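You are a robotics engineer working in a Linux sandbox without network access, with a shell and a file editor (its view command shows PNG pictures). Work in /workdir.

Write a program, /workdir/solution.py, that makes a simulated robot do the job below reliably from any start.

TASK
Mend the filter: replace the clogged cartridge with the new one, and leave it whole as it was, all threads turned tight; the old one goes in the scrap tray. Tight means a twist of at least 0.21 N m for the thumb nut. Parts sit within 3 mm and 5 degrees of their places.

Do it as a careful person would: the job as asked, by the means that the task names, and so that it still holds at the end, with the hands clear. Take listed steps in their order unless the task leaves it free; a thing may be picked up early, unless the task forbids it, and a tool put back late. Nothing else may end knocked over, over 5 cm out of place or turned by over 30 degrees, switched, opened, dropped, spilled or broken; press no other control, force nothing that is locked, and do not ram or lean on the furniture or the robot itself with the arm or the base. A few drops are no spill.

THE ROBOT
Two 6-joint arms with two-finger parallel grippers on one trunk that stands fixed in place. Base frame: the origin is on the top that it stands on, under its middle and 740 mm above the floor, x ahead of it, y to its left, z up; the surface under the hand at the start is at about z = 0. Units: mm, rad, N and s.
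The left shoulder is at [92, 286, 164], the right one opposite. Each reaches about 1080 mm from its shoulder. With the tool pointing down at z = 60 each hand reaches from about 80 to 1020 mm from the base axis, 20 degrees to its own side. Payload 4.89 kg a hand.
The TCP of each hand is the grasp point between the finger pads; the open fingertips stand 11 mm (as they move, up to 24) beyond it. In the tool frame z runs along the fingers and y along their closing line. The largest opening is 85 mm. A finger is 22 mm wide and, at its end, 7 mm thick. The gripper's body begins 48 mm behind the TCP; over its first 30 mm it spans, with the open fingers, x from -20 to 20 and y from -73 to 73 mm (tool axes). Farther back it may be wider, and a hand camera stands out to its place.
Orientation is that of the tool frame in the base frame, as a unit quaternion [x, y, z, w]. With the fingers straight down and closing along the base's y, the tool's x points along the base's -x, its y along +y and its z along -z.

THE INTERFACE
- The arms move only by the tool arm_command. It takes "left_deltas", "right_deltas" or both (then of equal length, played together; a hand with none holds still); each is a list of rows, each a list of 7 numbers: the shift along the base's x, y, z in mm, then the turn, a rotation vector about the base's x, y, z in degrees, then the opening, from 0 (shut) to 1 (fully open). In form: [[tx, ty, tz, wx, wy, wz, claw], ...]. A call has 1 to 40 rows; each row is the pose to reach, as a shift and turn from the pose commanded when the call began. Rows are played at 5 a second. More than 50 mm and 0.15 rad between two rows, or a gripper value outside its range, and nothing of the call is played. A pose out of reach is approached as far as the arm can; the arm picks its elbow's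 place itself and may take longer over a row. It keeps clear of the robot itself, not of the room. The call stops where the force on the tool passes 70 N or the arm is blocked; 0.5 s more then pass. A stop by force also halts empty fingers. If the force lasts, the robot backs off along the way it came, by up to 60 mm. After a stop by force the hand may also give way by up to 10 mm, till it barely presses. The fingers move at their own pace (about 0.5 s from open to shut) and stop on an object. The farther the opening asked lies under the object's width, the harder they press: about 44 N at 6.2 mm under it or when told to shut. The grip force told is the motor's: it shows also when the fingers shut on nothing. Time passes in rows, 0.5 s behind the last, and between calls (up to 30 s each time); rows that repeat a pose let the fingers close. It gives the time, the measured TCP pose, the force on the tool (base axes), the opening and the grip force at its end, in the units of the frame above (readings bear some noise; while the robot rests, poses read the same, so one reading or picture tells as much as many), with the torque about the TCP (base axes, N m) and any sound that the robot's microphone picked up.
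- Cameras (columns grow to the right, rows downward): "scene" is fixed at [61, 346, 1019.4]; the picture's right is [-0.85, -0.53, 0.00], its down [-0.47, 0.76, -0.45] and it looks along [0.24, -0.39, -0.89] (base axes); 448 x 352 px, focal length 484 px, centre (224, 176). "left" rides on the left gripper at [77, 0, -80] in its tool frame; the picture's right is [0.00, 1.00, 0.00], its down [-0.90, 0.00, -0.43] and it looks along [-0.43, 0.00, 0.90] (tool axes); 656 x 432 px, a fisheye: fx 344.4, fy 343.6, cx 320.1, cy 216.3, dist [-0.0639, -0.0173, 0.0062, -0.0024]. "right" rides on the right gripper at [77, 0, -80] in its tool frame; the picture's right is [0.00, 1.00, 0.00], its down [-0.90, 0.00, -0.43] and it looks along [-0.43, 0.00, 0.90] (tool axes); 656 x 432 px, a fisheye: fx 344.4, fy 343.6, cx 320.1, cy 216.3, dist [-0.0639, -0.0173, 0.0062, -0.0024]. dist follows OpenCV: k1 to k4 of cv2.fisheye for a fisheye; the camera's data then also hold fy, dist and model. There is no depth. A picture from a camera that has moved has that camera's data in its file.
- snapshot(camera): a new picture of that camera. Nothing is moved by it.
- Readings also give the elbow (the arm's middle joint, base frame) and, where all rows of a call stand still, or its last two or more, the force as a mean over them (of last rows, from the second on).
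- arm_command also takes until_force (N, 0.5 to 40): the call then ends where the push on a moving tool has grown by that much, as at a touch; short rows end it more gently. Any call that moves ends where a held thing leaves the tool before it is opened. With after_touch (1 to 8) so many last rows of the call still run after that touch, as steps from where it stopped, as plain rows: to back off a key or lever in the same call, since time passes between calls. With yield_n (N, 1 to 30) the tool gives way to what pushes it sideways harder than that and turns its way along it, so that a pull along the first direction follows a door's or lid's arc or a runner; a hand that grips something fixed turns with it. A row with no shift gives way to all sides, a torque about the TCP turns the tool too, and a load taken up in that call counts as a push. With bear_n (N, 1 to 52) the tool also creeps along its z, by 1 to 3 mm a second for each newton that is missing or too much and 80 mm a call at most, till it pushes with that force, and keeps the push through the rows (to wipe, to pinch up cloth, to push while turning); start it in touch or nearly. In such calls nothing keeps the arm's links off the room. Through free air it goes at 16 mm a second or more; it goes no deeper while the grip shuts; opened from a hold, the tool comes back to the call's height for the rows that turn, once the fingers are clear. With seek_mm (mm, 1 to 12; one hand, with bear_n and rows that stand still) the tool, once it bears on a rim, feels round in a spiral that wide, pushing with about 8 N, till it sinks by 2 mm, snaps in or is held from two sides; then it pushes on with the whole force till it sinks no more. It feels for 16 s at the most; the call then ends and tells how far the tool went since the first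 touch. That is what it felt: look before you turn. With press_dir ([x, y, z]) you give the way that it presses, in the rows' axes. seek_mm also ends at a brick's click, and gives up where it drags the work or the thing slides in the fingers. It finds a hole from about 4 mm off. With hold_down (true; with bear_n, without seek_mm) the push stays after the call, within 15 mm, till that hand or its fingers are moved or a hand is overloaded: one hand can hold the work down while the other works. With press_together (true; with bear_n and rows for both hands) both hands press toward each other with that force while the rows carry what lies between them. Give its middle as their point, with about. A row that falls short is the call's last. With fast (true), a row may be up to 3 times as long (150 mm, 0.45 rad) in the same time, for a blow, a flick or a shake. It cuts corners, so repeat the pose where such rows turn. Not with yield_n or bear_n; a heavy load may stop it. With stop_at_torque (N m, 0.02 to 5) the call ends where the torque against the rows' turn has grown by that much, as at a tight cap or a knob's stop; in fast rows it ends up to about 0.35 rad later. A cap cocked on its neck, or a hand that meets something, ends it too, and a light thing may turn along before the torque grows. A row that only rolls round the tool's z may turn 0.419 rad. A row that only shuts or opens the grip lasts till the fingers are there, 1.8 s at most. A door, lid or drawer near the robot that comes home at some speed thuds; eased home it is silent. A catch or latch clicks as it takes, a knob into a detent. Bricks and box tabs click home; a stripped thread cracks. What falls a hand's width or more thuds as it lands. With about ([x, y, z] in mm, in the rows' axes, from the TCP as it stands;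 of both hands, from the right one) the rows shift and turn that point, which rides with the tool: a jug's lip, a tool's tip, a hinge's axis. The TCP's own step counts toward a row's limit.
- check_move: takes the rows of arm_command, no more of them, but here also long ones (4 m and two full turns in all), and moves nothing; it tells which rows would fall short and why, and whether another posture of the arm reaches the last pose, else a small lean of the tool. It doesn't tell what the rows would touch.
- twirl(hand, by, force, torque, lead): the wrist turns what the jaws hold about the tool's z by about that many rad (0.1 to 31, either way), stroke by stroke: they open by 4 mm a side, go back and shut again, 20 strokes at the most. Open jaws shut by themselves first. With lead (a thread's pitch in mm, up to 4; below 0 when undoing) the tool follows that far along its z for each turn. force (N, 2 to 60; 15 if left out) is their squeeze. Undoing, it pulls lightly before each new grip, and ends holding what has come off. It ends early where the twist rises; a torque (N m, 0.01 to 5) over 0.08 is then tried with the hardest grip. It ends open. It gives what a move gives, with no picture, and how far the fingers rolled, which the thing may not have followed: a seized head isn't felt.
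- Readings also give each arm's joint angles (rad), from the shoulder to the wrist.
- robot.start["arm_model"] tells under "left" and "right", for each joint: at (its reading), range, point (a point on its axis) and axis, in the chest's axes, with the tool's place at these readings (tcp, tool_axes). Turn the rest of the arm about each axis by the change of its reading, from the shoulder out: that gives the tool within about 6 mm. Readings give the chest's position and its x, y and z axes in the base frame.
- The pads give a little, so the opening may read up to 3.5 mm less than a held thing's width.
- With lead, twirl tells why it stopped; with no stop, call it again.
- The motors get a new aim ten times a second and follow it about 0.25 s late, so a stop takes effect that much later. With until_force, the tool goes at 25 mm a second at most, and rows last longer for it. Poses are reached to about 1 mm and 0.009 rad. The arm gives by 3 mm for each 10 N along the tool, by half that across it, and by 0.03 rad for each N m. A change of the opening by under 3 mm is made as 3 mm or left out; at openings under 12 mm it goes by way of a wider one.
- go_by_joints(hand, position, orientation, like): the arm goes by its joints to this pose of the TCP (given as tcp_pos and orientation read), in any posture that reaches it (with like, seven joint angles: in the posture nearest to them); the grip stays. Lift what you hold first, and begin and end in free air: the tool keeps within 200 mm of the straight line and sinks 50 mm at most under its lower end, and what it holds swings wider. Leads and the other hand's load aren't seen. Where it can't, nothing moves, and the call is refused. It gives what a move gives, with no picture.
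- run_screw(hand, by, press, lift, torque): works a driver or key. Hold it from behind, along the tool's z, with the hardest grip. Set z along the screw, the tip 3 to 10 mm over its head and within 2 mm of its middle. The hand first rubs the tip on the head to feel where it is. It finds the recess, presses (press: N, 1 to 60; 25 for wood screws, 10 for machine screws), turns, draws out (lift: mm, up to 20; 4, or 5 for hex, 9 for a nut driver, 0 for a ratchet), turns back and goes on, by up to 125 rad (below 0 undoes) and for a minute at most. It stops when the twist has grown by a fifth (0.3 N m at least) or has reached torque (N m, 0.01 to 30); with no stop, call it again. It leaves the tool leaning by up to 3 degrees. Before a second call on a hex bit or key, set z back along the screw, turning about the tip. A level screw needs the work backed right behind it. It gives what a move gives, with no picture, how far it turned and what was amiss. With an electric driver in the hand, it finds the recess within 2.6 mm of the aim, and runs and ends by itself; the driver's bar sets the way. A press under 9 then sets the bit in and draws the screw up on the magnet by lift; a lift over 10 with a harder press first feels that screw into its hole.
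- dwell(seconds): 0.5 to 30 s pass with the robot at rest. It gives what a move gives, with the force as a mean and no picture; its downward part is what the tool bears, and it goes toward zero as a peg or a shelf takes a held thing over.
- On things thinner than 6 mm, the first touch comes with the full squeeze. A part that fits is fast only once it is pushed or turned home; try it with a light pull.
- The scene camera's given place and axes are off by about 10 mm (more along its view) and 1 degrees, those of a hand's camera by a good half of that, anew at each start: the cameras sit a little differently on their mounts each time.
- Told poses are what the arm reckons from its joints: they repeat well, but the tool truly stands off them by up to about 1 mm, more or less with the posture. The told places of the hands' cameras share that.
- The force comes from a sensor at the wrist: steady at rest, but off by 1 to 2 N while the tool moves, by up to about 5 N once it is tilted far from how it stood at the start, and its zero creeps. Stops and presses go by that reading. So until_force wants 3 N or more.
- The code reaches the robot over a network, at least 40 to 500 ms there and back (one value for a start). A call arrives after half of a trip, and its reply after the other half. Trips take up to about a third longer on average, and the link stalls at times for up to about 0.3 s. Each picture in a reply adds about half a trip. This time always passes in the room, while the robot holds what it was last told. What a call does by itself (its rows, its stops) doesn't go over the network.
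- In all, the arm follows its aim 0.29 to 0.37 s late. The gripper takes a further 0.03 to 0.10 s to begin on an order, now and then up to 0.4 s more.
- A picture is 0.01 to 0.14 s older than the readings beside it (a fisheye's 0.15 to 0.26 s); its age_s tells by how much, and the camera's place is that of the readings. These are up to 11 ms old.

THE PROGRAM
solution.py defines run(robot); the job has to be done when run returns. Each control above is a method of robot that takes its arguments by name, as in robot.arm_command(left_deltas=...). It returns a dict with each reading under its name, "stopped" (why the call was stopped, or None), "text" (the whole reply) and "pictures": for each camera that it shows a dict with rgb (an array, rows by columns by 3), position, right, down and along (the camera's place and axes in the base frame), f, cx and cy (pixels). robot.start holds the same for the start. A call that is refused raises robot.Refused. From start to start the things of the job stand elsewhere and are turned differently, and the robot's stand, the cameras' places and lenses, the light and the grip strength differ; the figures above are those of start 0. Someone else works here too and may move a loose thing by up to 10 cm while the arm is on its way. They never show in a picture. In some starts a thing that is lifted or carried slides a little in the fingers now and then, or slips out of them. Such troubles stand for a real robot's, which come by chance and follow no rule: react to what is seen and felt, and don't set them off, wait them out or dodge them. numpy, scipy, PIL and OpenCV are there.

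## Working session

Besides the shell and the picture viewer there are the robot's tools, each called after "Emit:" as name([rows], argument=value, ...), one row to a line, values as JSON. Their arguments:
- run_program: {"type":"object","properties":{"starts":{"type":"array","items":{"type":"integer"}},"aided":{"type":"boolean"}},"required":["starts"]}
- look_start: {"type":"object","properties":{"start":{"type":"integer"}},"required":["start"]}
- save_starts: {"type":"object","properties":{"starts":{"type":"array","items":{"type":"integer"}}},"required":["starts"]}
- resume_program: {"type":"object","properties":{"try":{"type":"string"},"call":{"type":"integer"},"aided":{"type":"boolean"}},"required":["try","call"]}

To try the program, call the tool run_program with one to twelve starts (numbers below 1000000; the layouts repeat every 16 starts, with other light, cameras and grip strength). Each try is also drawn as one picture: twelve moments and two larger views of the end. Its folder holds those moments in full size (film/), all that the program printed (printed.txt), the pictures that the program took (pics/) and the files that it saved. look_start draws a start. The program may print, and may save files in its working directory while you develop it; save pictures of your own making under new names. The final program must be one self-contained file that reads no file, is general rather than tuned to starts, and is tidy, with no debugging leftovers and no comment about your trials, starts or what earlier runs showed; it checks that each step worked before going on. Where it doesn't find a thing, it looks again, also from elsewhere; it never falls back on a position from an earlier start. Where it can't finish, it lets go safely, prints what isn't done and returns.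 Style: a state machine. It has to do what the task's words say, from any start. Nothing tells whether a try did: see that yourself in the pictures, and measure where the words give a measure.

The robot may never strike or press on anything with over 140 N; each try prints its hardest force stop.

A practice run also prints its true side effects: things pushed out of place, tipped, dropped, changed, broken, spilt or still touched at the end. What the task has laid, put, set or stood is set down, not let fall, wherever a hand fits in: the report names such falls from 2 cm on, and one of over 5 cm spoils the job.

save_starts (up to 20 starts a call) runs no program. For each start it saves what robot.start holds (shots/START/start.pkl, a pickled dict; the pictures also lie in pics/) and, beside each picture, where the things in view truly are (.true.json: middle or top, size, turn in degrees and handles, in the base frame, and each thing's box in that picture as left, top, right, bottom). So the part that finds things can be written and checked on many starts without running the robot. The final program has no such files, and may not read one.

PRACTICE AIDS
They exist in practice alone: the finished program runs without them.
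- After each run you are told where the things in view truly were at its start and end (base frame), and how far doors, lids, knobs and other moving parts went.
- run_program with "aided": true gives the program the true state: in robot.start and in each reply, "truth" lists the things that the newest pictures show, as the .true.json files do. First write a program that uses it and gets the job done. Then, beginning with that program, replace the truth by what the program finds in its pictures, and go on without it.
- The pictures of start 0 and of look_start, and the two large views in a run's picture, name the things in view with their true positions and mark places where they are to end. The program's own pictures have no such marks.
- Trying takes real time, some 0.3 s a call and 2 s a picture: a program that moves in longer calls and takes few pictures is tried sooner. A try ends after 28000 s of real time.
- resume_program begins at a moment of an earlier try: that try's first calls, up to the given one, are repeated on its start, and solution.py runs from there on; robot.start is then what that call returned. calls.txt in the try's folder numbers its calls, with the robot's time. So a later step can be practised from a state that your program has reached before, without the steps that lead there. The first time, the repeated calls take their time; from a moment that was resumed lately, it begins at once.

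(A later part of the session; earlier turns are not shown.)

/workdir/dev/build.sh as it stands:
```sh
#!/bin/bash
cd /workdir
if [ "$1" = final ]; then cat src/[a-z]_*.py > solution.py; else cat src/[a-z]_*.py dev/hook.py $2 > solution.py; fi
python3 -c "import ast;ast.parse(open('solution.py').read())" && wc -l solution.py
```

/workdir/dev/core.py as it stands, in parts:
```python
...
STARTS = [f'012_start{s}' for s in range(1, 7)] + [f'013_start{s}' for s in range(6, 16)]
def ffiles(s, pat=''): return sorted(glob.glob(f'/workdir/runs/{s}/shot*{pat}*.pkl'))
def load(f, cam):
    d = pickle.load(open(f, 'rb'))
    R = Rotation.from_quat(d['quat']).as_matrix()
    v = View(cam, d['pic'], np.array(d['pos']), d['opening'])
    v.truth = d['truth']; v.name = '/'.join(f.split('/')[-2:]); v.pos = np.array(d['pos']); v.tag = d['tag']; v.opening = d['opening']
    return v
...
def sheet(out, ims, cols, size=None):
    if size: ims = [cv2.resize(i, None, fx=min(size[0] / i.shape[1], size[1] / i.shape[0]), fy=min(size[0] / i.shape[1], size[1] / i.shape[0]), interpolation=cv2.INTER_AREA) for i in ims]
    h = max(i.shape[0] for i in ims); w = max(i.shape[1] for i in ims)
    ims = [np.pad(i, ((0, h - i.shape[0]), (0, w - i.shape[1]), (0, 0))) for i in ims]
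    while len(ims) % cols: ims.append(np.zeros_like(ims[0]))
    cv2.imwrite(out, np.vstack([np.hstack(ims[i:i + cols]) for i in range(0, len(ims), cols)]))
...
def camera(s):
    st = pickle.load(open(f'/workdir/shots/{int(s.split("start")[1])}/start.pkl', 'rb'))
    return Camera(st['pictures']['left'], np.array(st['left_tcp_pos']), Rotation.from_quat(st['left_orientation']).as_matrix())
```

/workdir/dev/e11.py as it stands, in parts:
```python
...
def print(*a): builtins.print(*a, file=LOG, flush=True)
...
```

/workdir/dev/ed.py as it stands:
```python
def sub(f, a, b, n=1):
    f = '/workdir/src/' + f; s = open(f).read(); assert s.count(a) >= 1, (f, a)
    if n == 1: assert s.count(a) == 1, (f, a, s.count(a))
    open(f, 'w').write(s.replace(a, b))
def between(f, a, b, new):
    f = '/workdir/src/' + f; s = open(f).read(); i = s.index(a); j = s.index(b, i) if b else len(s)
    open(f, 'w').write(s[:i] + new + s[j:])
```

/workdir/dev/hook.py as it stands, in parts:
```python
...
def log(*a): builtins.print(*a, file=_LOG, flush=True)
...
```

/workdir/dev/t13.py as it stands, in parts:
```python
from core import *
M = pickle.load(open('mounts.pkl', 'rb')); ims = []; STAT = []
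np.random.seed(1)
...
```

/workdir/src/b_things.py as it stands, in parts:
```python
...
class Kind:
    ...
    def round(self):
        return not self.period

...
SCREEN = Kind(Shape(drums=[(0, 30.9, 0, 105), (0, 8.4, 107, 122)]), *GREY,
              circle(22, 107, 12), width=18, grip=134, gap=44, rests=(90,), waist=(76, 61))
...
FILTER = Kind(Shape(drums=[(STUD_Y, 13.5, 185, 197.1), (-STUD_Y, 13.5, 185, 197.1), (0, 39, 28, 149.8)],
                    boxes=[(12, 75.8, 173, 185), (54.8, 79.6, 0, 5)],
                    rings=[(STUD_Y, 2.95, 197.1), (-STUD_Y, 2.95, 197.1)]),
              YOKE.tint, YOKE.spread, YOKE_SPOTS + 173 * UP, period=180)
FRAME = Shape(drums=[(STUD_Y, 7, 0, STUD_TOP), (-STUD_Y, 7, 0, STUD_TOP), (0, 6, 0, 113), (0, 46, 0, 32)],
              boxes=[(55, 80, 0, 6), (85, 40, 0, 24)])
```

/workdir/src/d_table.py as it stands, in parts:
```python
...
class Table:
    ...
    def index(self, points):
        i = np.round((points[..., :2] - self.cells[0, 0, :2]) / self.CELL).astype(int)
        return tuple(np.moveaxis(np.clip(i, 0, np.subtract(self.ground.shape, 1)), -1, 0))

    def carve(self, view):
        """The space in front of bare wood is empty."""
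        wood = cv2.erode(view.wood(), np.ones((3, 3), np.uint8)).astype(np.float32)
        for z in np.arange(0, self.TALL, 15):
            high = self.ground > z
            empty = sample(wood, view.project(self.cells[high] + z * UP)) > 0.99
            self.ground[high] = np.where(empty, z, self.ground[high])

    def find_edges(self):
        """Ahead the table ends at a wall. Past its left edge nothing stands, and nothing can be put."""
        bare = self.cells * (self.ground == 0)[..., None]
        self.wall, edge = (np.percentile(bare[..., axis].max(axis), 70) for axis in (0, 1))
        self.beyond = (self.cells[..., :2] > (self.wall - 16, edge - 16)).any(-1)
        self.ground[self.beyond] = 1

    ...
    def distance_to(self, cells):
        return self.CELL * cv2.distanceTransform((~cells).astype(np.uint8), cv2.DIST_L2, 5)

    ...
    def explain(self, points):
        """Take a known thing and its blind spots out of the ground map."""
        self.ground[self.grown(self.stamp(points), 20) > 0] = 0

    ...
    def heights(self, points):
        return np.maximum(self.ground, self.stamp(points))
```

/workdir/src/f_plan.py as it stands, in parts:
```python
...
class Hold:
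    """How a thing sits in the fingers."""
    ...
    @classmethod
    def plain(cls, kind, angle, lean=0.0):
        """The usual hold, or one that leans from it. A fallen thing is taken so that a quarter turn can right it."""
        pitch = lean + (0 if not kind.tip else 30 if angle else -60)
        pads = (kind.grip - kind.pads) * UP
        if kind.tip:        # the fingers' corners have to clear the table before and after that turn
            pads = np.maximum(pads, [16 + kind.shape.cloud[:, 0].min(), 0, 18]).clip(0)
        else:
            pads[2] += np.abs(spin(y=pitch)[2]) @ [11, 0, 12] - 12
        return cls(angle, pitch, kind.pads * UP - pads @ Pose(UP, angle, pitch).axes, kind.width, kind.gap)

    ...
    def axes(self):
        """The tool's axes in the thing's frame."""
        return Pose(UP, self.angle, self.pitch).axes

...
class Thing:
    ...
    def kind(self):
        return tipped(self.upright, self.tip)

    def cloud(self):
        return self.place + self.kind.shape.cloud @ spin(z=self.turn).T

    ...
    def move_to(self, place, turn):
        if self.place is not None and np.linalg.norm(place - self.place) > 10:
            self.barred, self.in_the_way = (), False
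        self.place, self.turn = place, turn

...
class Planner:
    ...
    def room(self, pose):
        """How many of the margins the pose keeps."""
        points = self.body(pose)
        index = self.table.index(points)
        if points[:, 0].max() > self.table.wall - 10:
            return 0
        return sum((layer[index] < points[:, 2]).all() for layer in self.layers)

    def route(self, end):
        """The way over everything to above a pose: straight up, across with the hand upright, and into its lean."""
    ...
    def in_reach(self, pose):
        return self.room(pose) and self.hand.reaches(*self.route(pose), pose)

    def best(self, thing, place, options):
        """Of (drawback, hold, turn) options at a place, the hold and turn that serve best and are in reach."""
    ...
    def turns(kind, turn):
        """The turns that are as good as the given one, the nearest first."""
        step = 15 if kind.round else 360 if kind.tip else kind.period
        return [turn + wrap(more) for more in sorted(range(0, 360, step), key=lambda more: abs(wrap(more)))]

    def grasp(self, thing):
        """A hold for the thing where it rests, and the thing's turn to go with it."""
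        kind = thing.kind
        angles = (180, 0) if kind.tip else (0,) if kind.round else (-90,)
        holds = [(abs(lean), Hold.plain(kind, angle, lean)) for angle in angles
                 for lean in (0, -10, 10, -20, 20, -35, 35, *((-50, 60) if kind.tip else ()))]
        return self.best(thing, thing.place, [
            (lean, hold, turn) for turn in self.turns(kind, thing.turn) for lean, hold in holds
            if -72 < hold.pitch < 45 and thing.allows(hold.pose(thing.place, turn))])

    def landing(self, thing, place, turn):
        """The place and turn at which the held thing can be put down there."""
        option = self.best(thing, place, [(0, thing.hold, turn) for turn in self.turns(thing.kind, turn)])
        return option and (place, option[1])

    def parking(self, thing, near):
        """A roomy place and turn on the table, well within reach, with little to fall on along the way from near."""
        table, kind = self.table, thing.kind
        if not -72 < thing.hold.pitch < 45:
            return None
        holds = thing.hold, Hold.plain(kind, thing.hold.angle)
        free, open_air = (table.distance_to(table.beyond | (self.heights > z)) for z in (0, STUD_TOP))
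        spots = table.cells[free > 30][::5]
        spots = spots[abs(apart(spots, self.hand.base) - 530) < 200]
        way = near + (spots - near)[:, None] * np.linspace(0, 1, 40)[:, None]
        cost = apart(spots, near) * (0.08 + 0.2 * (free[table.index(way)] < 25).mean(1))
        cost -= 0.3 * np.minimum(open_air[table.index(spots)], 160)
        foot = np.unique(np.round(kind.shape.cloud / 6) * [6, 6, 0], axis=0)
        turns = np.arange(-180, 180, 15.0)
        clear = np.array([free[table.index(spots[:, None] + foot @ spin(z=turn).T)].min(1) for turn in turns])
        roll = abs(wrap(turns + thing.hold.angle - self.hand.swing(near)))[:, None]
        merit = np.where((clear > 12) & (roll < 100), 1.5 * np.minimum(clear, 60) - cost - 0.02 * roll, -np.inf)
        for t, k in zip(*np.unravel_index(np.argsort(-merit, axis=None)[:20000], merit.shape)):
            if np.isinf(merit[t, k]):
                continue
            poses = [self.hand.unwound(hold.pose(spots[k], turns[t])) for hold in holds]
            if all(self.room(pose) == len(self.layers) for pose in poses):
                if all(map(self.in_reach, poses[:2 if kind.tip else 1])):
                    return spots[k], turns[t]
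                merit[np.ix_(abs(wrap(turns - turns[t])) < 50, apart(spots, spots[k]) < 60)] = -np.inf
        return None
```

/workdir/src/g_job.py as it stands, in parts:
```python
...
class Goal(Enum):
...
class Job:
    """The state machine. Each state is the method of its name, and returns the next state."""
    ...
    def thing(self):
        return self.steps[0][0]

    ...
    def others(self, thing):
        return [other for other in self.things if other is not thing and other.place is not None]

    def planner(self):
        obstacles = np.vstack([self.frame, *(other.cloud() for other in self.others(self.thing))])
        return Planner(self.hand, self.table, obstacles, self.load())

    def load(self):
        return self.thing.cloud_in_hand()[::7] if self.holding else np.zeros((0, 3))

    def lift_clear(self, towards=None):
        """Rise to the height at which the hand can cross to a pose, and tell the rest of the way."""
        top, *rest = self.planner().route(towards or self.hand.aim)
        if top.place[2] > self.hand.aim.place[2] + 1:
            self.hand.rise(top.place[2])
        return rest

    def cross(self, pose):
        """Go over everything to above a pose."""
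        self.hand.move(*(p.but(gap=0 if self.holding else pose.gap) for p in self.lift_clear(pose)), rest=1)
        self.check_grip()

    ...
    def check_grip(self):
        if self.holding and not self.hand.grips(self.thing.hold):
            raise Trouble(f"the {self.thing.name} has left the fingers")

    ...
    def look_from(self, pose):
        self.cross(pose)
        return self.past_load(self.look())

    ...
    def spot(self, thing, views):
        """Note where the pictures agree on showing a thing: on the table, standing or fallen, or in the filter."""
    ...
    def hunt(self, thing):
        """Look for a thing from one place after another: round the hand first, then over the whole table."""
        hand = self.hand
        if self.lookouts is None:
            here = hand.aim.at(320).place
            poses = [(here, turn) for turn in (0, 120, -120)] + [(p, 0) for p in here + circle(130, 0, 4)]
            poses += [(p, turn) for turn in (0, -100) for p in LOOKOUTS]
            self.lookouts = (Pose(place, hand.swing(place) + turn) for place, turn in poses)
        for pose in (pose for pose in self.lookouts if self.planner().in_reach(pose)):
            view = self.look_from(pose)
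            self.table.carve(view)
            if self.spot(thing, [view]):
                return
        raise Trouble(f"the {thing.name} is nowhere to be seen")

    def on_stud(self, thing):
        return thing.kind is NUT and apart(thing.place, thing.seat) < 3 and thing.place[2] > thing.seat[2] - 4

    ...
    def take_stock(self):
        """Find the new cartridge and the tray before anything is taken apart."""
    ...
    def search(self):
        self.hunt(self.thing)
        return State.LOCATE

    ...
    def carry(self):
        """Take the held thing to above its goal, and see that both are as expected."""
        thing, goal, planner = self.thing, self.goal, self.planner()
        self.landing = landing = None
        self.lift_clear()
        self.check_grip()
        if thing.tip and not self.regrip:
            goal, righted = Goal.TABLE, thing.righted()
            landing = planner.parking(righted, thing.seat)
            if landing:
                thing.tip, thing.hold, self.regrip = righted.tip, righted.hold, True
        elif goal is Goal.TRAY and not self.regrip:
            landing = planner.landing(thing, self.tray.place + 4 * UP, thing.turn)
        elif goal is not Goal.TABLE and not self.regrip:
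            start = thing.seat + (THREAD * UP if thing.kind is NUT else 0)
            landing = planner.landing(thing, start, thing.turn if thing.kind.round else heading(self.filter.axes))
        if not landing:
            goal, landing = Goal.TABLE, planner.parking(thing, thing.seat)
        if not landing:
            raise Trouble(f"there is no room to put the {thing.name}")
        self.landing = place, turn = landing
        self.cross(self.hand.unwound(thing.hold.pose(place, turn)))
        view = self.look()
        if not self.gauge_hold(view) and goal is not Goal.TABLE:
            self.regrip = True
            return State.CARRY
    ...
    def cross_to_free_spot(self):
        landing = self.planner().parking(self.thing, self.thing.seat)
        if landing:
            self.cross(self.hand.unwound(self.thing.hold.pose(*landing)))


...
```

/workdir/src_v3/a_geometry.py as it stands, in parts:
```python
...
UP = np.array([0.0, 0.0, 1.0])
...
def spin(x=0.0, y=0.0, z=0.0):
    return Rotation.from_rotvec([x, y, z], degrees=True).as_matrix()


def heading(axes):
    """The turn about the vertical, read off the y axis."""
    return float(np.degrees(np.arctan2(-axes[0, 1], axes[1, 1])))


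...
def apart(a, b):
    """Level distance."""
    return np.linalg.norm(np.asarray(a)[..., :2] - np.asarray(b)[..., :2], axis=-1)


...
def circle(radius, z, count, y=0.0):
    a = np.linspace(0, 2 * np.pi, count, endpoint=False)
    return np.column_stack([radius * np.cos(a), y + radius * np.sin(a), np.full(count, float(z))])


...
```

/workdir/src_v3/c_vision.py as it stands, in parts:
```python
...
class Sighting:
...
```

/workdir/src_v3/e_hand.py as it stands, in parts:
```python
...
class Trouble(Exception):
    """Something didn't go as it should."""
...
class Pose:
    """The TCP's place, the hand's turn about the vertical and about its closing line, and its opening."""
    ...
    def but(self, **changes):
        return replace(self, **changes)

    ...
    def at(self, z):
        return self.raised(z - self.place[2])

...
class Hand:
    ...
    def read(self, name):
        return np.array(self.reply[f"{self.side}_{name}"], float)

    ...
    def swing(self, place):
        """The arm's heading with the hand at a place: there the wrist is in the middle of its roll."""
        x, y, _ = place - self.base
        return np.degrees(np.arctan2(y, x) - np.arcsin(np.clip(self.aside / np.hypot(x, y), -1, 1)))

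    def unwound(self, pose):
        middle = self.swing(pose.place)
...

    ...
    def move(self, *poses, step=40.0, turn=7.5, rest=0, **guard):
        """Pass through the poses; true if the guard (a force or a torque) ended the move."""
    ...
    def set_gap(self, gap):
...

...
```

View /workdir/pics/v.png

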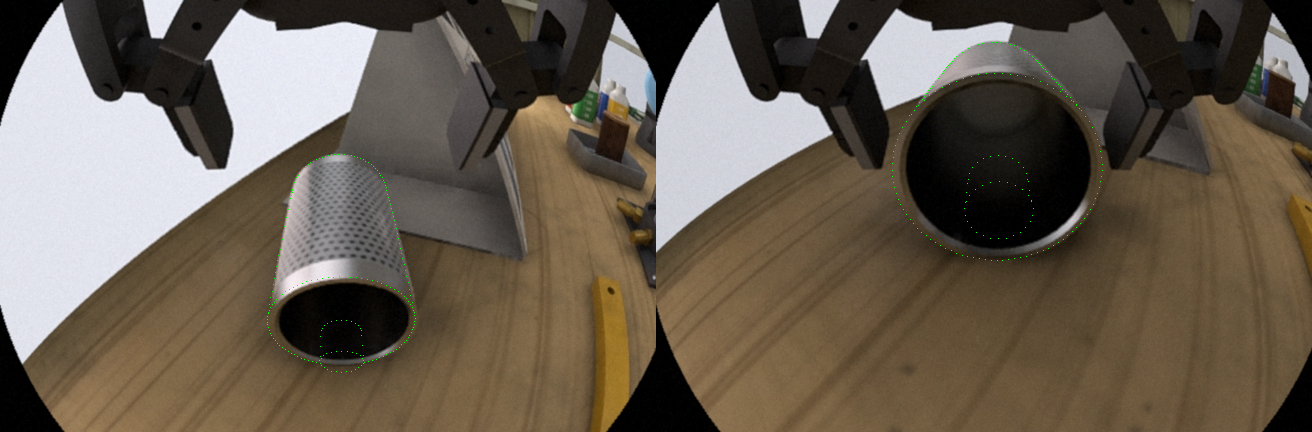

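```bash
cd /workdir && cat > dev/slips.py <<'EOF'
import re,glob,sys
for d in sorted(sum((glob.glob(f'/workdir/runs/{r}_start*') for r in sys.argv[1:]),[])):
    try: L=open(d+'/log.txt').read().split('\n')
    except: continue
    state=''
    for i,l in enumerate(L):
        if l[:1].isupper() and not l.startswith(('RECOVER','SEARCH')): state=l
        if 'TROUBLE' in l and 'left the' in l:
            tcp=next((re.search(r'tcp (\[.*?\])',k).group(1) for k in L[i-1:i-3:-1] if 'tcp [' in k),'?')
            tr=next((k.split('TRUE')[1] for k in L[i+1:i+40] if 'TRUE' in k and ('spot' in k or 'fit' in k)),'?')
            print(d.split('/')[-1][:14].ljust(14),state.split(' t=')[0][:30].ljust(30),'from',re.sub(r'\s+',' ',re.search(r'aim=(\[.*?\])',state).group(1)),'stop',tcp,'->',tr)
EOF
python3 dev/slips.py 014 015 016 020
```

```text
015_start103   CARRY end cap/SEAT             from [669.3 252.9 32. ] stop [670.9, 253.4, 95.6] ->  [667.0, 257.0] z0.0 tilt 0 yaw 167.0
015_start106   PUT_DOWN left thumb nut/TABLE  from [156. 76. 239.5] stop [155.9, 76.1, 218.8] ->  [149.0, 82.0] z0.0 tilt 0 yaw -105.0
015_start106   CARRY end cap/SEAT             from [481.2 303.2 32. ] stop [481.5, 303.0, 134.7] ->  [480.0, 304.0] z0.0 tilt 0 yaw -178.0
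015_start107   CARRY left thumb nut/SEAT      from [156.6 67.1 25.5] stop [214.6, 101.1, 239.6] ->  [182.0, 92.0] z0.0 tilt 0 yaw -88.0
015_start108   CARRY clogged cartridge/TRAY   from [310.5 94.8 102. ] stop [311.8, 93.4, 257.0] ->  [311.0, 94.0] z24.0 tilt 0 yaw -89.0
015_start108   CARRY clogged cartridge/TRAY   from [310.7 94.5 102. ] stop [310.2, 94.7, 291.3] ->  [309.0, 95.0] z24.0 tilt 0 yaw -87.0
015_start108   CARRY left thumb nut/SEAT      from [212.4 -39.8 25.5] stop [211.9, -38.9, 146.0] ->  [203.0, -58.0] z0.0 tilt 0 yaw -101.0
015_start109   CARRY left thumb nut/TABLE     from [309.6 156.4 219.4] stop [215.3, 104.6, 239.4] ->  [260.0, -46.0] z0.0 tilt 0 yaw -38.0
015_start111   CARRY clogged cartridge/TRAY   from [311.4 144.3 102. ] stop [312.0, 144.0, 170.6] ->  [310.0, 145.0] z24.0 tilt 0 yaw -90.0
016_start109   CARRY left thumb nut/TABLE     from [309.6 156.4 219.4] stop [309.5, 156.5, 239.0] ->  [310.0, 157.0] z190.0 tilt 0 yaw 65.0
016_start109   CARRY screen/SEAT              from [599.8 344.4 136. ] stop [599.8, 344.0, 278.2] ->  [622.0, 238.0] z-11.0 tilt 88 yaw -171.0
016_start113   PUT_DOWN left thumb nut/TABLE  from [368. 252. 239.5] stop [367.9, 252.1, 125.1] ->  [356.0, 259.0] z0.0 tilt 0 yaw -105.0
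016_start113   CARRY yoke/TABLE               from [310.5 95.1 198. ] stop [310.7, 95.5, 239.2] ->  [310.0, 95.0] z173.0 tilt 0 yaw -90.0
016_start113   CARRY end cap/SEAT             from [149. 75.9 32. ] stop [149.6, 75.7, 100.6] ->  [146.0, 76.0] z0.0 tilt 0 yaw -179.0
016_start115   CARRY end cap/SEAT             from [436.3 203.2 32. ] stop [436.2, 202.4, 111.5] ->  [435.0, 203.0] z0.0 tilt 0 yaw -178.0
016_start115   CARRY screen/SEAT              from [600.6 351.5 134. ] stop [600.8, 351.3, 203.1] ->  [599.0, 351.0] z0.0 tilt 0 yaw -176.0
016_start115   CARRY left thumb nut/SEAT      from [371.2 259.4 25.5] stop [370.7, 259.4, 123.2] ->  [370.0, 258.0] z0.0 tilt 0 yaw -98.0
016_start117   PUT_DOWN end cap/TABLE         from [ 312. -224. 245.] stop [312.9, -224.6, 59.2] ->  [313.0, -225.0] z0.0 tilt 0 yaw 107.0
016_start118   CARRY yoke/TABLE               from [309.5 94.9 198. ] stop [309.8, 94.9, 238.9] ->  [310.0, 95.0] z173.0 tilt 0 yaw -90.0
016_start118   CARRY end cap/TABLE            from [310.2 95. 136. ] stop [277.3, -46.2, 244.6] ->  [281.0, -29.0] z0.0 tilt 0 yaw 172.0
016_start118   CARRY right thumb nut/SEAT     from [200.9 -48.7 25.5] stop [201.5, -49.7, 163.6] ->  [256.0, -23.0] z0.0 tilt 180 yaw 4.0
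016_start119   CARRY left thumb nut/SEAT      from [372. 256.2 25.5] stop [371.7, 256.1, 122.4] ->  [372.0, 255.0] z0.0 tilt 0 yaw -104.0
016_start121   PUT_DOWN left thumb nut/TABLE  from [368. 248. 239.5] stop [368.2, 248.1, 218.6] ->  [365.0, 247.0] z0.0 tilt 0 yaw -75.0
020_start109   CARRY left thumb nut/TABLE     from [309.6 156.7 219.4] stop [341.7, 233.6, 239.1] ->  [340.0, 230.0] z0.0 tilt 0 yaw -93.0
020_start109   CARRY yoke/TABLE               from [309.7 94.3 198. ] stop [309.8, 94.5, 239.0] ->  [309.0, 96.0] z173.0 tilt 0 yaw -90.0
020_start109   PUT_DOWN bell/TABLE            from [124. 96. 367.] stop [124.9, 95.1, 172.4] ->  [125.0, 96.0] z0.0 tilt 0 yaw -177.0
020_start109   CARRY screen/TABLE             from [309.6 94.5 158. ] stop [309.8, 94.6, 266.1] ->  [311.0, 94.0] z24.0 tilt 0 yaw -85.0
020_start109   PUT_DOWN screen/TABLE          from [500. 364. 345.4] stop [499.9, 364.2, 250.0] ->  [582.0, 438.0] z-3.0 tilt 90 yaw 132.0
020_start109   CARRY bell/SEAT                from [124.6 95.5 154. ] stop [262.4, 93.8, 367.3] ->  [195.0, 94.0] z0.0 tilt 0 yaw -176.0
020_start109   CARRY right thumb nut/SEAT     from [184.5 -4.1 25.5] stop [184.5, -3.3, 146.0] ->  [161.0, -17.0] z0.0 tilt 0 yaw -125.0
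020_start118   PUT_DOWN end cap/TABLE         from [436. 208. 245.] stop [436.1, 208.1, 173.4] ->  [429.0, 206.0] z0.0 tilt 0 yaw -150.0
020_start126   CARRY yoke/SEAT                from [176.3 -52.5 25. ] stop [176.6, -53.3, 93.8] ->  [178.0, -52.0] z0.0 tilt 0 yaw -43.0
020_start127   CARRY left thumb nut/TABLE     from [309.8 206.4 219.4] stop [336.7, 248.7, 239.2] ->  [310.0, 83.0] z184.0 tilt 0 yaw -90.0
020_start129   CARRY screen/TABLE             from [310. 94.8 158. ] stop [131.6, 96.6, 348.1] ->  [135.0, 107.0] z0.0 tilt 0 yaw -174.0
020_start131   CARRY screen/SEAT              from [573.4 343.8 134. ] stop [573.4, 343.9, 266.0] ->  [619.0, 258.0] z-9.0 tilt 90 yaw -152.0
```

```bash
cd /workdir && cat > dev/t17.py <<'EOF'
from core import *
import os
M = pickle.load(open('mounts.pkl', 'rb')); ims = []; STAT = []
np.random.seed(1)
class Rb:
    Refused = KeyError
    def __init__(s, st): s.start = st
def setup(s):
    st = pickle.load(open(f'/workdir/shots/{int(s.split("start")[1])}/start.pkl', 'rb'))
    job = Job(Rb(st)); cam = job.camera; cam.mount = M[s][0][:6]
    job.hand.reaches = lambda *p: 222 < apart(p[-1].wrist, job.hand.base) < 800
    whole = job.filter = Sighting(FILTER, M[s][1], M[s][2], 1, 1, 1, None); job.frame = whole.place + FRAME.cloud @ whole.axes.T
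    for t in (*job.parts, job.new): t.seat = whole.place + whole.axes @ t.seat
    for t in job.parts: t.move_to(t.seat, t.turn if t.kind.round else heading(whole.axes))
    f = f'/tmp/t17_{s}.pkl'
    if not os.path.exists(f):
        job.views = [load(f, cam) for f in ffiles(s, 'survey')] + [load(f, cam) for f in ffiles(s, 'calib')][-4:]
        for v in job.views: job.table.carve(v)
        job.table.find_edges(); job.table.explain(job.frame); job.take_stock()
        pickle.dump((job.table.__dict__, job.new.place, job.tray.place, job.tray.turn), open(f, 'wb'))
    job.table.__dict__, job.new.place, job.tray.place, job.tray.turn = pickle.load(open(f, 'rb'))
    return job
for s in STARTS:
    job = setup(s); whole = job.filter; out = []; BAD = []; GOOD = []
    while job.steps[0][1] is not Goal.SEAT:
        t, g = job.steps[0]; P = job.planner(); h = P.grasp(t)
        t.hold, t.turn = h; h = t.hold
        L = (job.parking(t) if hasattr(job, 'parking') else P.parking(t, t.seat)) if g is Goal.TABLE else P.landing(t, job.tray.place + 4 * UP, t.turn)
        if not L: out.append('NOLAND ' + t.name); break
        t.place, t.turn = L
        job.steps.pop(0)
    H = job.table.heights(np.vstack([job.frame] + [x.cloud() for x in job.things]))
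    u = [t for t in job.things if t.name == 'screen'][0]; job.steps = [(u, Goal.SEAT)]; job.new.place = job.new.seat
    PP = job.planner(); free = job.table.distance_to((PP.heights > 1)); keep = u.place; n = 0
    for a in np.arange(0, 360, 30) + np.random.uniform(0, 30):
        u.tip, u.turn = 90, a + np.random.uniform(-25, 25)
        for r in np.arange(np.random.uniform(80, 140), 20, -8):
            u.place = keep + r * np.array([np.cos(np.radians(a)), np.sin(np.radians(a)), 0])
            if free[job.table.index(u.cloud())].min() > 2: break
        hh = PP.grasp(u)
        low = not hh and any(o.place[2] < 10 and o is not job.tray and apart(o.cloud(), u.place).min() < 80 for o in job.others(u))
        off = u.place[1] > job.table.Y[(~job.table.beyond).any(0)].max() + 16
        ok = bool(hh) and not off
        STAT.append('ok' if ok else 'off' if off else 'room' if low else 'bad'); (GOOD if ok else BAD).append(u.place); n += ok
    print(s[4:], n, keep[:2], *out, end='; ')
    im = cv2.applyColorMap((H / 270 * 255).astype(np.uint8), cv2.COLORMAP_JET); im[H == 0] = 255; im[job.table.beyond] = 160
    for B, c in ((BAD, (255, 0, 255)), (GOOD, (0, 160, 0))):
        for b in B: cv2.circle(im, tuple(int(i) for i in job.table.index(b)[::-1]), 2, c, -1)
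    im = cv2.resize(im[::-1, ::-1], None, fx=1.3, fy=1.3, interpolation=cv2.INTER_NEAREST); cv2.putText(im, s, (3, 14), 0, .5, (255, 255, 255), 1); ims.append(im)
sheet('/workdir/pics/v.png', ims, 4)
import collections; print(collections.Counter(STAT))
EOF
cd dev && time python3 t17.py
```

```text
start1 6 [132.  80.]; start2 11 [596. 352.]; start3 8 [612. 300.]; start4 8 [388. 356.]; start5 6 [416. -80.]; start6 10 [384. 356.]; start6 10 [384. 356.]; start7 12 [552. 308.]; start8 7 [136. -76.]; start9 7 [372. -52.]; start10 6 [148. -48.]; start11 9 [428. 324.]; start12 10 [156. 104.]; start13 8 [600. 308.]; start14 9 [ 284. -164.]; start15 7 [ 460. -180.]; Counter({'ok': 134, 'bad': 39, 'room': 19})
real	2m7.399s
user	2m2.987s
sys	0m7.685s
```

View /workdir/pics/v.png

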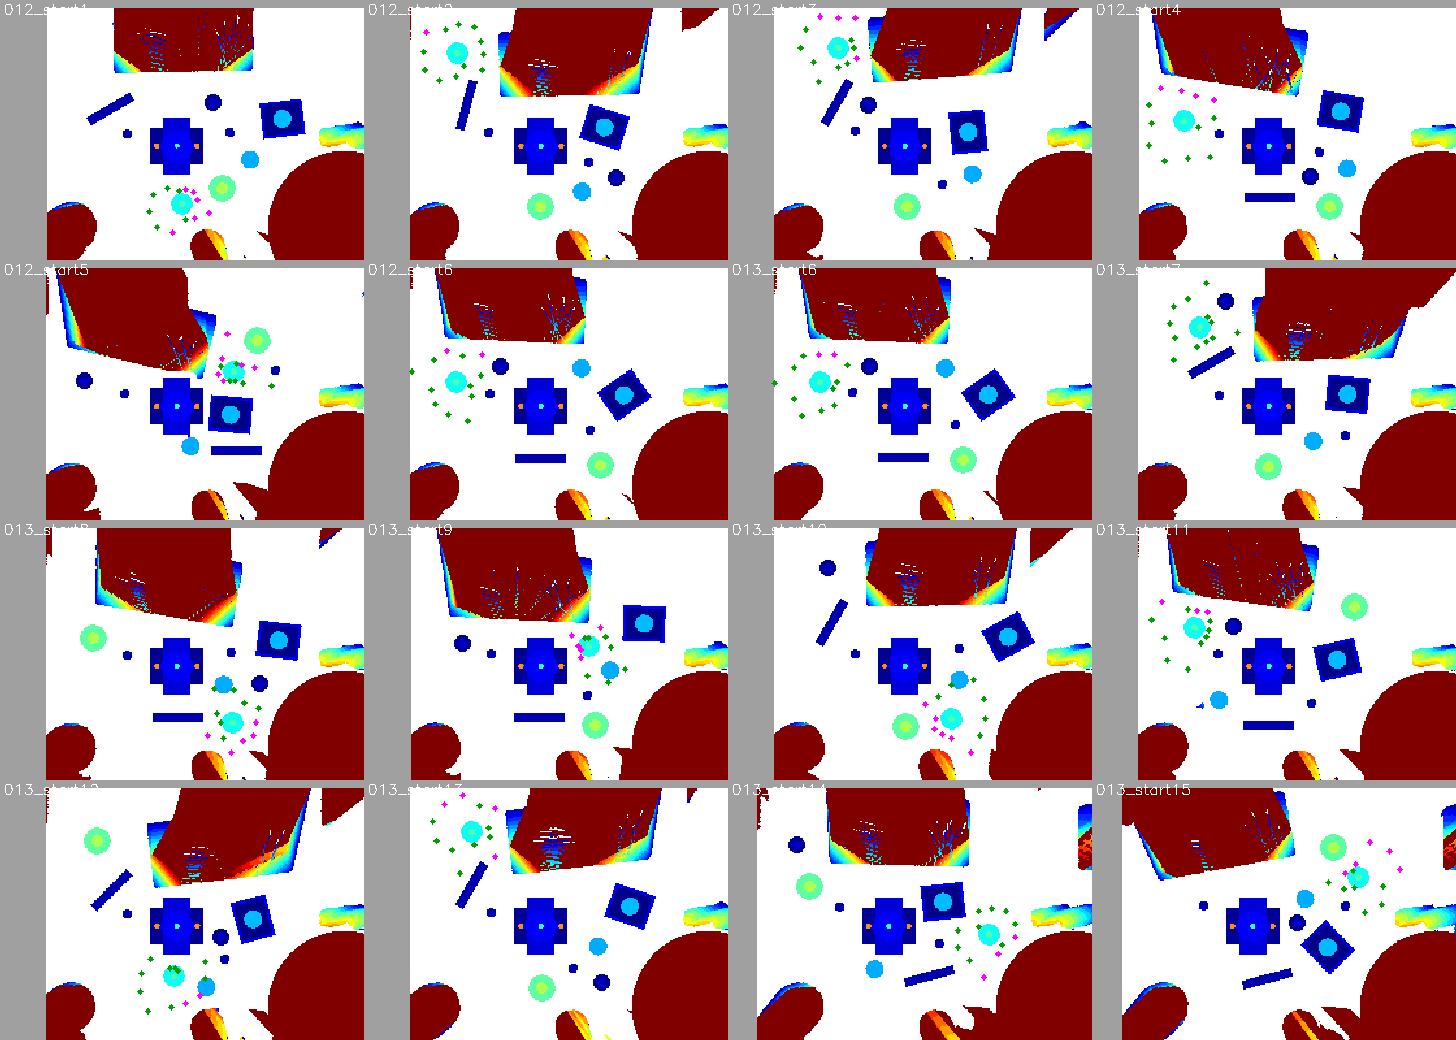

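```bash
cd /workdir && cat > /tmp/e3.py <<'EOF'
import sys; sys.path.insert(0,'/workdir/dev')
from ed import *
between('f_plan.py', '    def plain(', '        return cls(', '''    def plain(cls, kind, angle, lean=0.0, along=0.0):
        """The usual hold, or one that leans from it or lies farther along a fallen thing.

        A fallen thing is taken so that a quarter turn of the hand can right it.
        """
        pitch = lean + (0 if not kind.tip else 30 if angle else -60)
        pads = np.array([along, 0, kind.grip - kind.pads])
        if kind.tip:        # the fingers' corners have to clear the table before and after that turn
            pads = np.maximum(pads, [16 + kind.shape.cloud[:, 0].min(), 0, 18])
        else:
            pads[2] += np.abs(spin(y=pitch)[2]) @ [11, 0, 12] - 12
''')
between('f_plan.py', '        angles = (180, 0) if kind.tip', '        return self.best(thing, thing.place', '''        angles, leans, shifts = (0,) if kind.round else (-90,), (0, -10, 10, -20, 20, -35, 35), (0,)
        if kind.tip:
            angles, leans = (180, 0), (*leans, -50, 60)
            shifts = np.arange(0, min(kind.shape.cloud[:, 0].min() + 16, -1), -22)
        holds = [(abs(lean) - shift / 3, Hold.plain(kind, angle, lean, shift))
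                 for angle in angles for lean in leans for shift in shifts]
''')
sub('f_plan.py', '''            (lean, hold, turn) for turn in self.turns(kind, thing.turn) for lean, hold in holds''',
 '''            (drawback, hold, turn) for turn in self.turns(kind, thing.turn) for drawback, hold in holds''')
between('f_plan.py', '    def parking(', '        foot = np.unique', '''    def parking(self, thing, spare):
        """A roomy place and turn on the table, well within reach, with little to fall on along the way there.

        The screen falls over most easily and needs the most room; with spare, the roomiest spot is left for it.
        """
        table, kind, near = self.table, thing.kind, thing.seat
        if not -72 < thing.hold.pitch < 45:
            return None
        holds = thing.hold, Hold.plain(kind, thing.hold.angle)
        free, open_air = (table.distance_to(table.beyond | (self.heights > z)) for z in (0, 100))
        spots = table.cells[free > 30][::5]
        spots = spots[abs(apart(spots, self.hand.base) - 530) < 200]
        air = np.minimum(open_air[table.index(spots)], 330 - abs(apart(spots, self.hand.base) - 500))
        way = near + (spots - near)[:, None] * np.linspace(0, 1, 40)[:, None]
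        cost = apart(spots, near) * (0.08 + 0.2 * (free[table.index(way)] < 25).mean(1))
        cost -= air * (1.0 if kind is SCREEN else 0.3)
        if spare:
            cost += np.maximum(160 - apart(spots, spots[air.argmax()]), 0)
''')
sub('g_job.py', '''    def load(self):''', '''    def parking(self, thing):
        spare = any(other.upright is SCREEN and other.place[2] > 10 for other in self.others(self.thing))
        return self.planner().parking(thing, spare)

    def load(self):''')
sub('g_job.py', 'planner.parking(righted, thing.seat)', 'self.parking(righted)')
sub('g_job.py', 'planner.parking(thing, thing.seat)', 'self.parking(thing)')
sub('g_job.py', 'self.planner().parking(self.thing, self.thing.seat)', 'self.parking(self.thing)')
between('g_job.py', '        for pose in (pose for pose in self.lookouts if', '    def on_stud', '''        for pose in self.lookouts:
            if self.spot_from(pose, thing):
                above = Pose(thing.place, hand.swing(thing.place)).at(300)
                if not thing.tip or self.spot_from(above, thing):       # only from there do both its ends show
                    return
        raise Trouble(f"the {thing.name} is nowhere to be seen")

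    def spot_from(self, pose, thing):
        if not self.planner().in_reach(pose):
            return False
        view = self.look_from(pose)
        self.table.carve(view)
        return self.spot(thing, [view])

''')
EOF
python3 /tmp/e3.py && cd dev && sed -i "s/sheet('\/workdir\/pics\/v.png', ims, 4)/sheet('\/workdir\/pics\/v.png', ims, 4, size=(364,262))/" t17.py && grep -n "def sheet" -A12 core.py; time python3 t17.py
```

```text
30:def sheet(out, ims, cols, size=None):
31-    if size: ims = [cv2.resize(i, None, fx=min(size[0] / i.shape[1], size[1] / i.shape[0]), fy=min(size[0] / i.shape[1], size[1] / i.shape[0]), interpolation=cv2.INTER_AREA) for i in ims]
32-    h = max(i.shape[0] for i in ims); w = max(i.shape[1] for i in ims)
33-    ims = [np.pad(i, ((0, h - i.shape[0]), (0, w - i.shape[1]), (0, 0))) for i in ims]
34-    while len(ims) % cols: ims.append(np.zeros_like(ims[0]))
35-    cv2.imwrite(out, np.vstack([np.hstack(ims[i:i + cols]) for i in range(0, len(ims), cols)]))
36-NAMES = {'nut': NUT, 'yoke': YOKE, 'bell': BELL, 'screen': SCREEN, 'cap': CAP, 'new cart': NEW, 'clogged': CLOGGED, 'tray': TRAY}
37-
38-def camera(s):
39-    st = pickle.load(open(f'/workdir/shots/{int(s.split("start")[1])}/start.pkl', 'rb'))
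40-    return Camera(st['pictures']['left'], np.array(st['left_tcp_pos']), Rotation.from_quat(st['left_orientation']).as_matrix())
start1 12 [404. -76.]; start2 12 [392. 336.]; start3 12 [404. 324.]; start4 11 [ 312. -120.]; start5 11 [ 392. -204.]; start6 11 [ 504. -136.]; start6 10 [ 508. -140.]; start7 12 [396. 320.]; start8 12 [148. -92.]; start9 12 [184. -16.]; start10 12 [388. 324.]; start11 12 [372. 312.]; start12 12 [388. 316.]; start13 12 [396. 320.]; start14 12 [244. -80.]; start15 12 [ 384. -140.]; Counter({'ok': 187, 'bad': 4, 'room': 1})
real	0m29.631s
user	0m28.873s
sys	0m0.673s
```

View /workdir/pics/v.png

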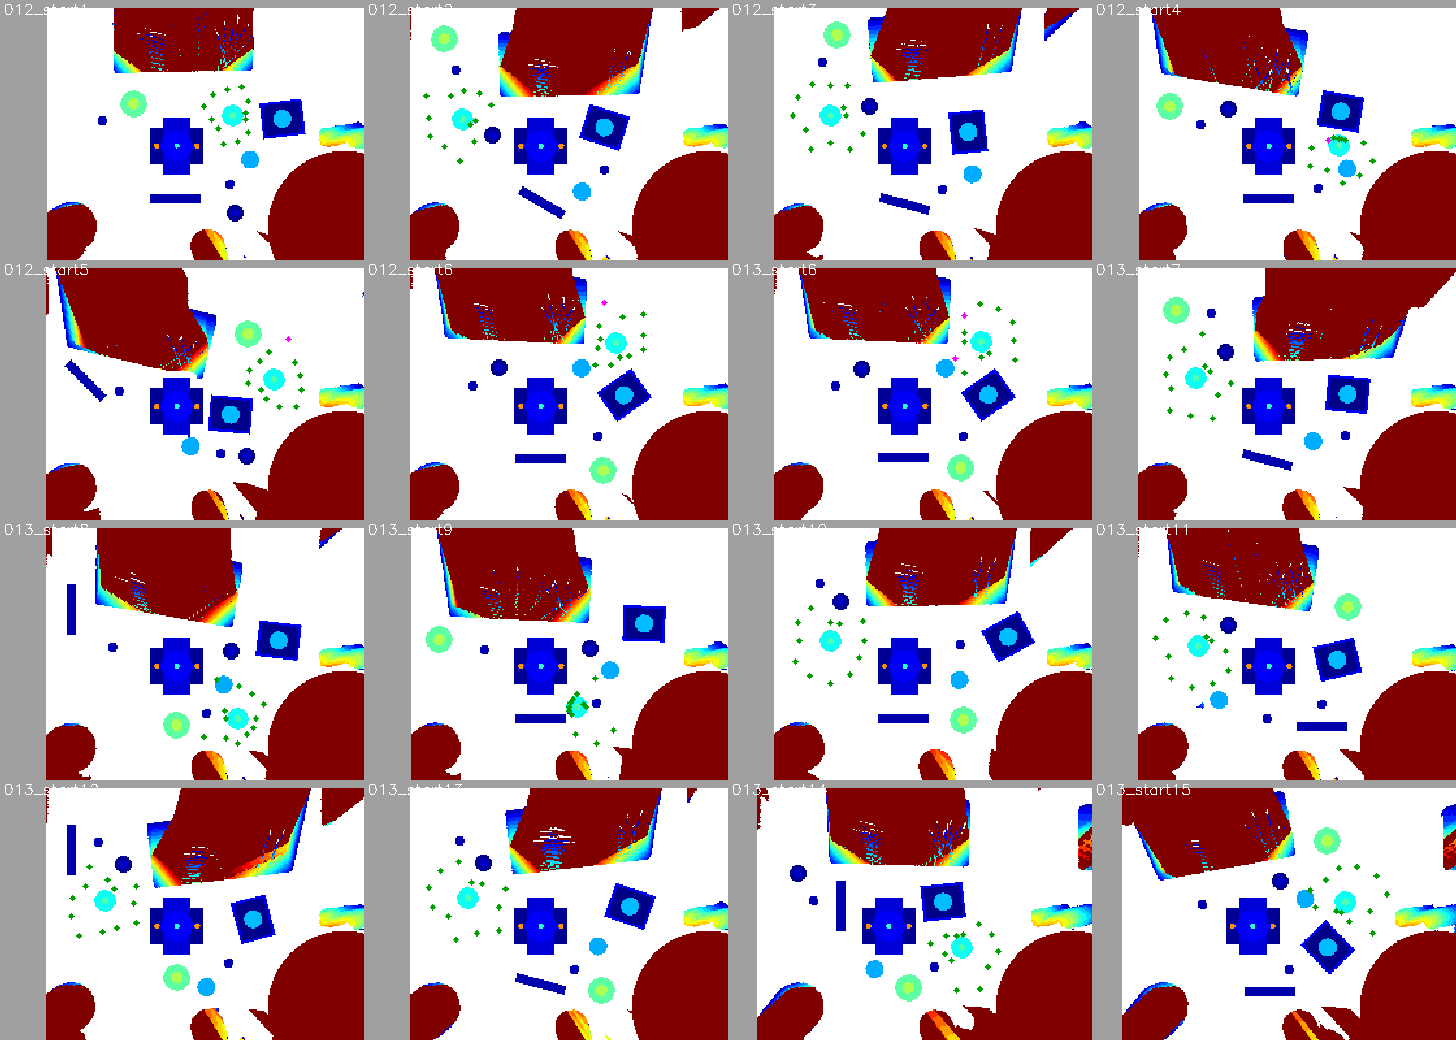

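```bash
cd /workdir && cat > /tmp/e4.py <<'EOF'
import sys; sys.path.insert(0,'/workdir/dev')
from ed import *
sub('f_plan.py', 'for z in (0, 100))', 'for z in (0, 60))')
sub('f_plan.py', '''        air = np.minimum(open_air[table.index(spots)], 330 - abs(apart(spots, self.hand.base) - 500))
''', '''        air = np.minimum(open_air, free + 70)[table.index(spots)]
        air = np.minimum(air, 330 - abs(apart(spots, self.hand.base) - 500))
''')
EOF
python3 /tmp/e4.py && cd dev && python3 t17.py; cat > inject2.py <<'EOF'

# ======================================================================== DEV: drop things along their real ways
_rng = np.random.default_rng()
_P = {'screen': 1.0, 'bell': 0.35, 'end cap': 0.35, 'clogged cartridge': 0.4, 'new cartridge': 0.4, 'left thumb nut': 0.25, 'right thumb nut': 0.25, 'yoke': 0.2}
_INJ = {n: _rng.choice([0, 1]) if 'cartridge' not in n else 0 for n, p in _P.items() if _rng.random() < p}
_carry = Job.carry
def _carry2(self):
    t, hand = self.thing, self.hand
    if t.name in _INJ and self.holding and not t.tip and ('cartridge' in t.name or _INJ[t.name] == (self.goal is Goal.SEAT)):
        _INJ.pop(t.name)
        self.lift_clear(); self.check_grip()
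        end = t.seat if self.goal is Goal.SEAT else self.tray.place if self.goal is Goal.TRAY else self.parking(t)[0]
        s = _rng.choice([0, _rng.uniform(0.1, 0.7)]); s = s if self.goal is Goal.SEAT else 1 - s
        P = self.planner()
        for _ in range(40):
            place = t.place + s * (end - t.place)
            pose = hand.unwound(Pose(place, hand.swing(place) + _rng.uniform(-120, 120), _rng.uniform(-25, 25))).at(t.kind.grip + 120)
            if 0 < s < 1 or not P.room(pose): pose = pose.at(P.route(pose)[-1].place[2])
            if P.in_reach(pose):
                log('   INJECT', t.name, pose)
                self.cross(pose); hand.move(pose.but(gap=0), step=15, rest=2); hand.set_gap(85); hand.move(hand.aim, rest=3)
                builtins.print('INJECT', t.name, pose.place.round())
                raise Trouble('injected: left the fingers')
        log('   INJECT failed')
    return _carry(self)
Job.carry = _carry2
EOF
cd .. && dev/build.sh dev dev/inject2.py
```

```text
start1 12 [380. 316.]; start2 12 [380. 336.]; start3 12 [392. 324.]; start4 12 [372. 308.]; start5 12 [ 400. -196.]; start6 12 [372. 308.]; start6 12 [372. 312.]; start7 12 [384. 332.]; start8 12 [360. 272.]; start9 11 [164. -64.]; start10 12 [392. 332.]; start11 12 [376. 320.]; start12 12 [356. 260.]; start13 12 [396. 328.]; start14 12 [220. -56.]; start15 10 [ 372. -172.]; Counter({'ok': 189, 'bad': 3})
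1493 solution.py
```

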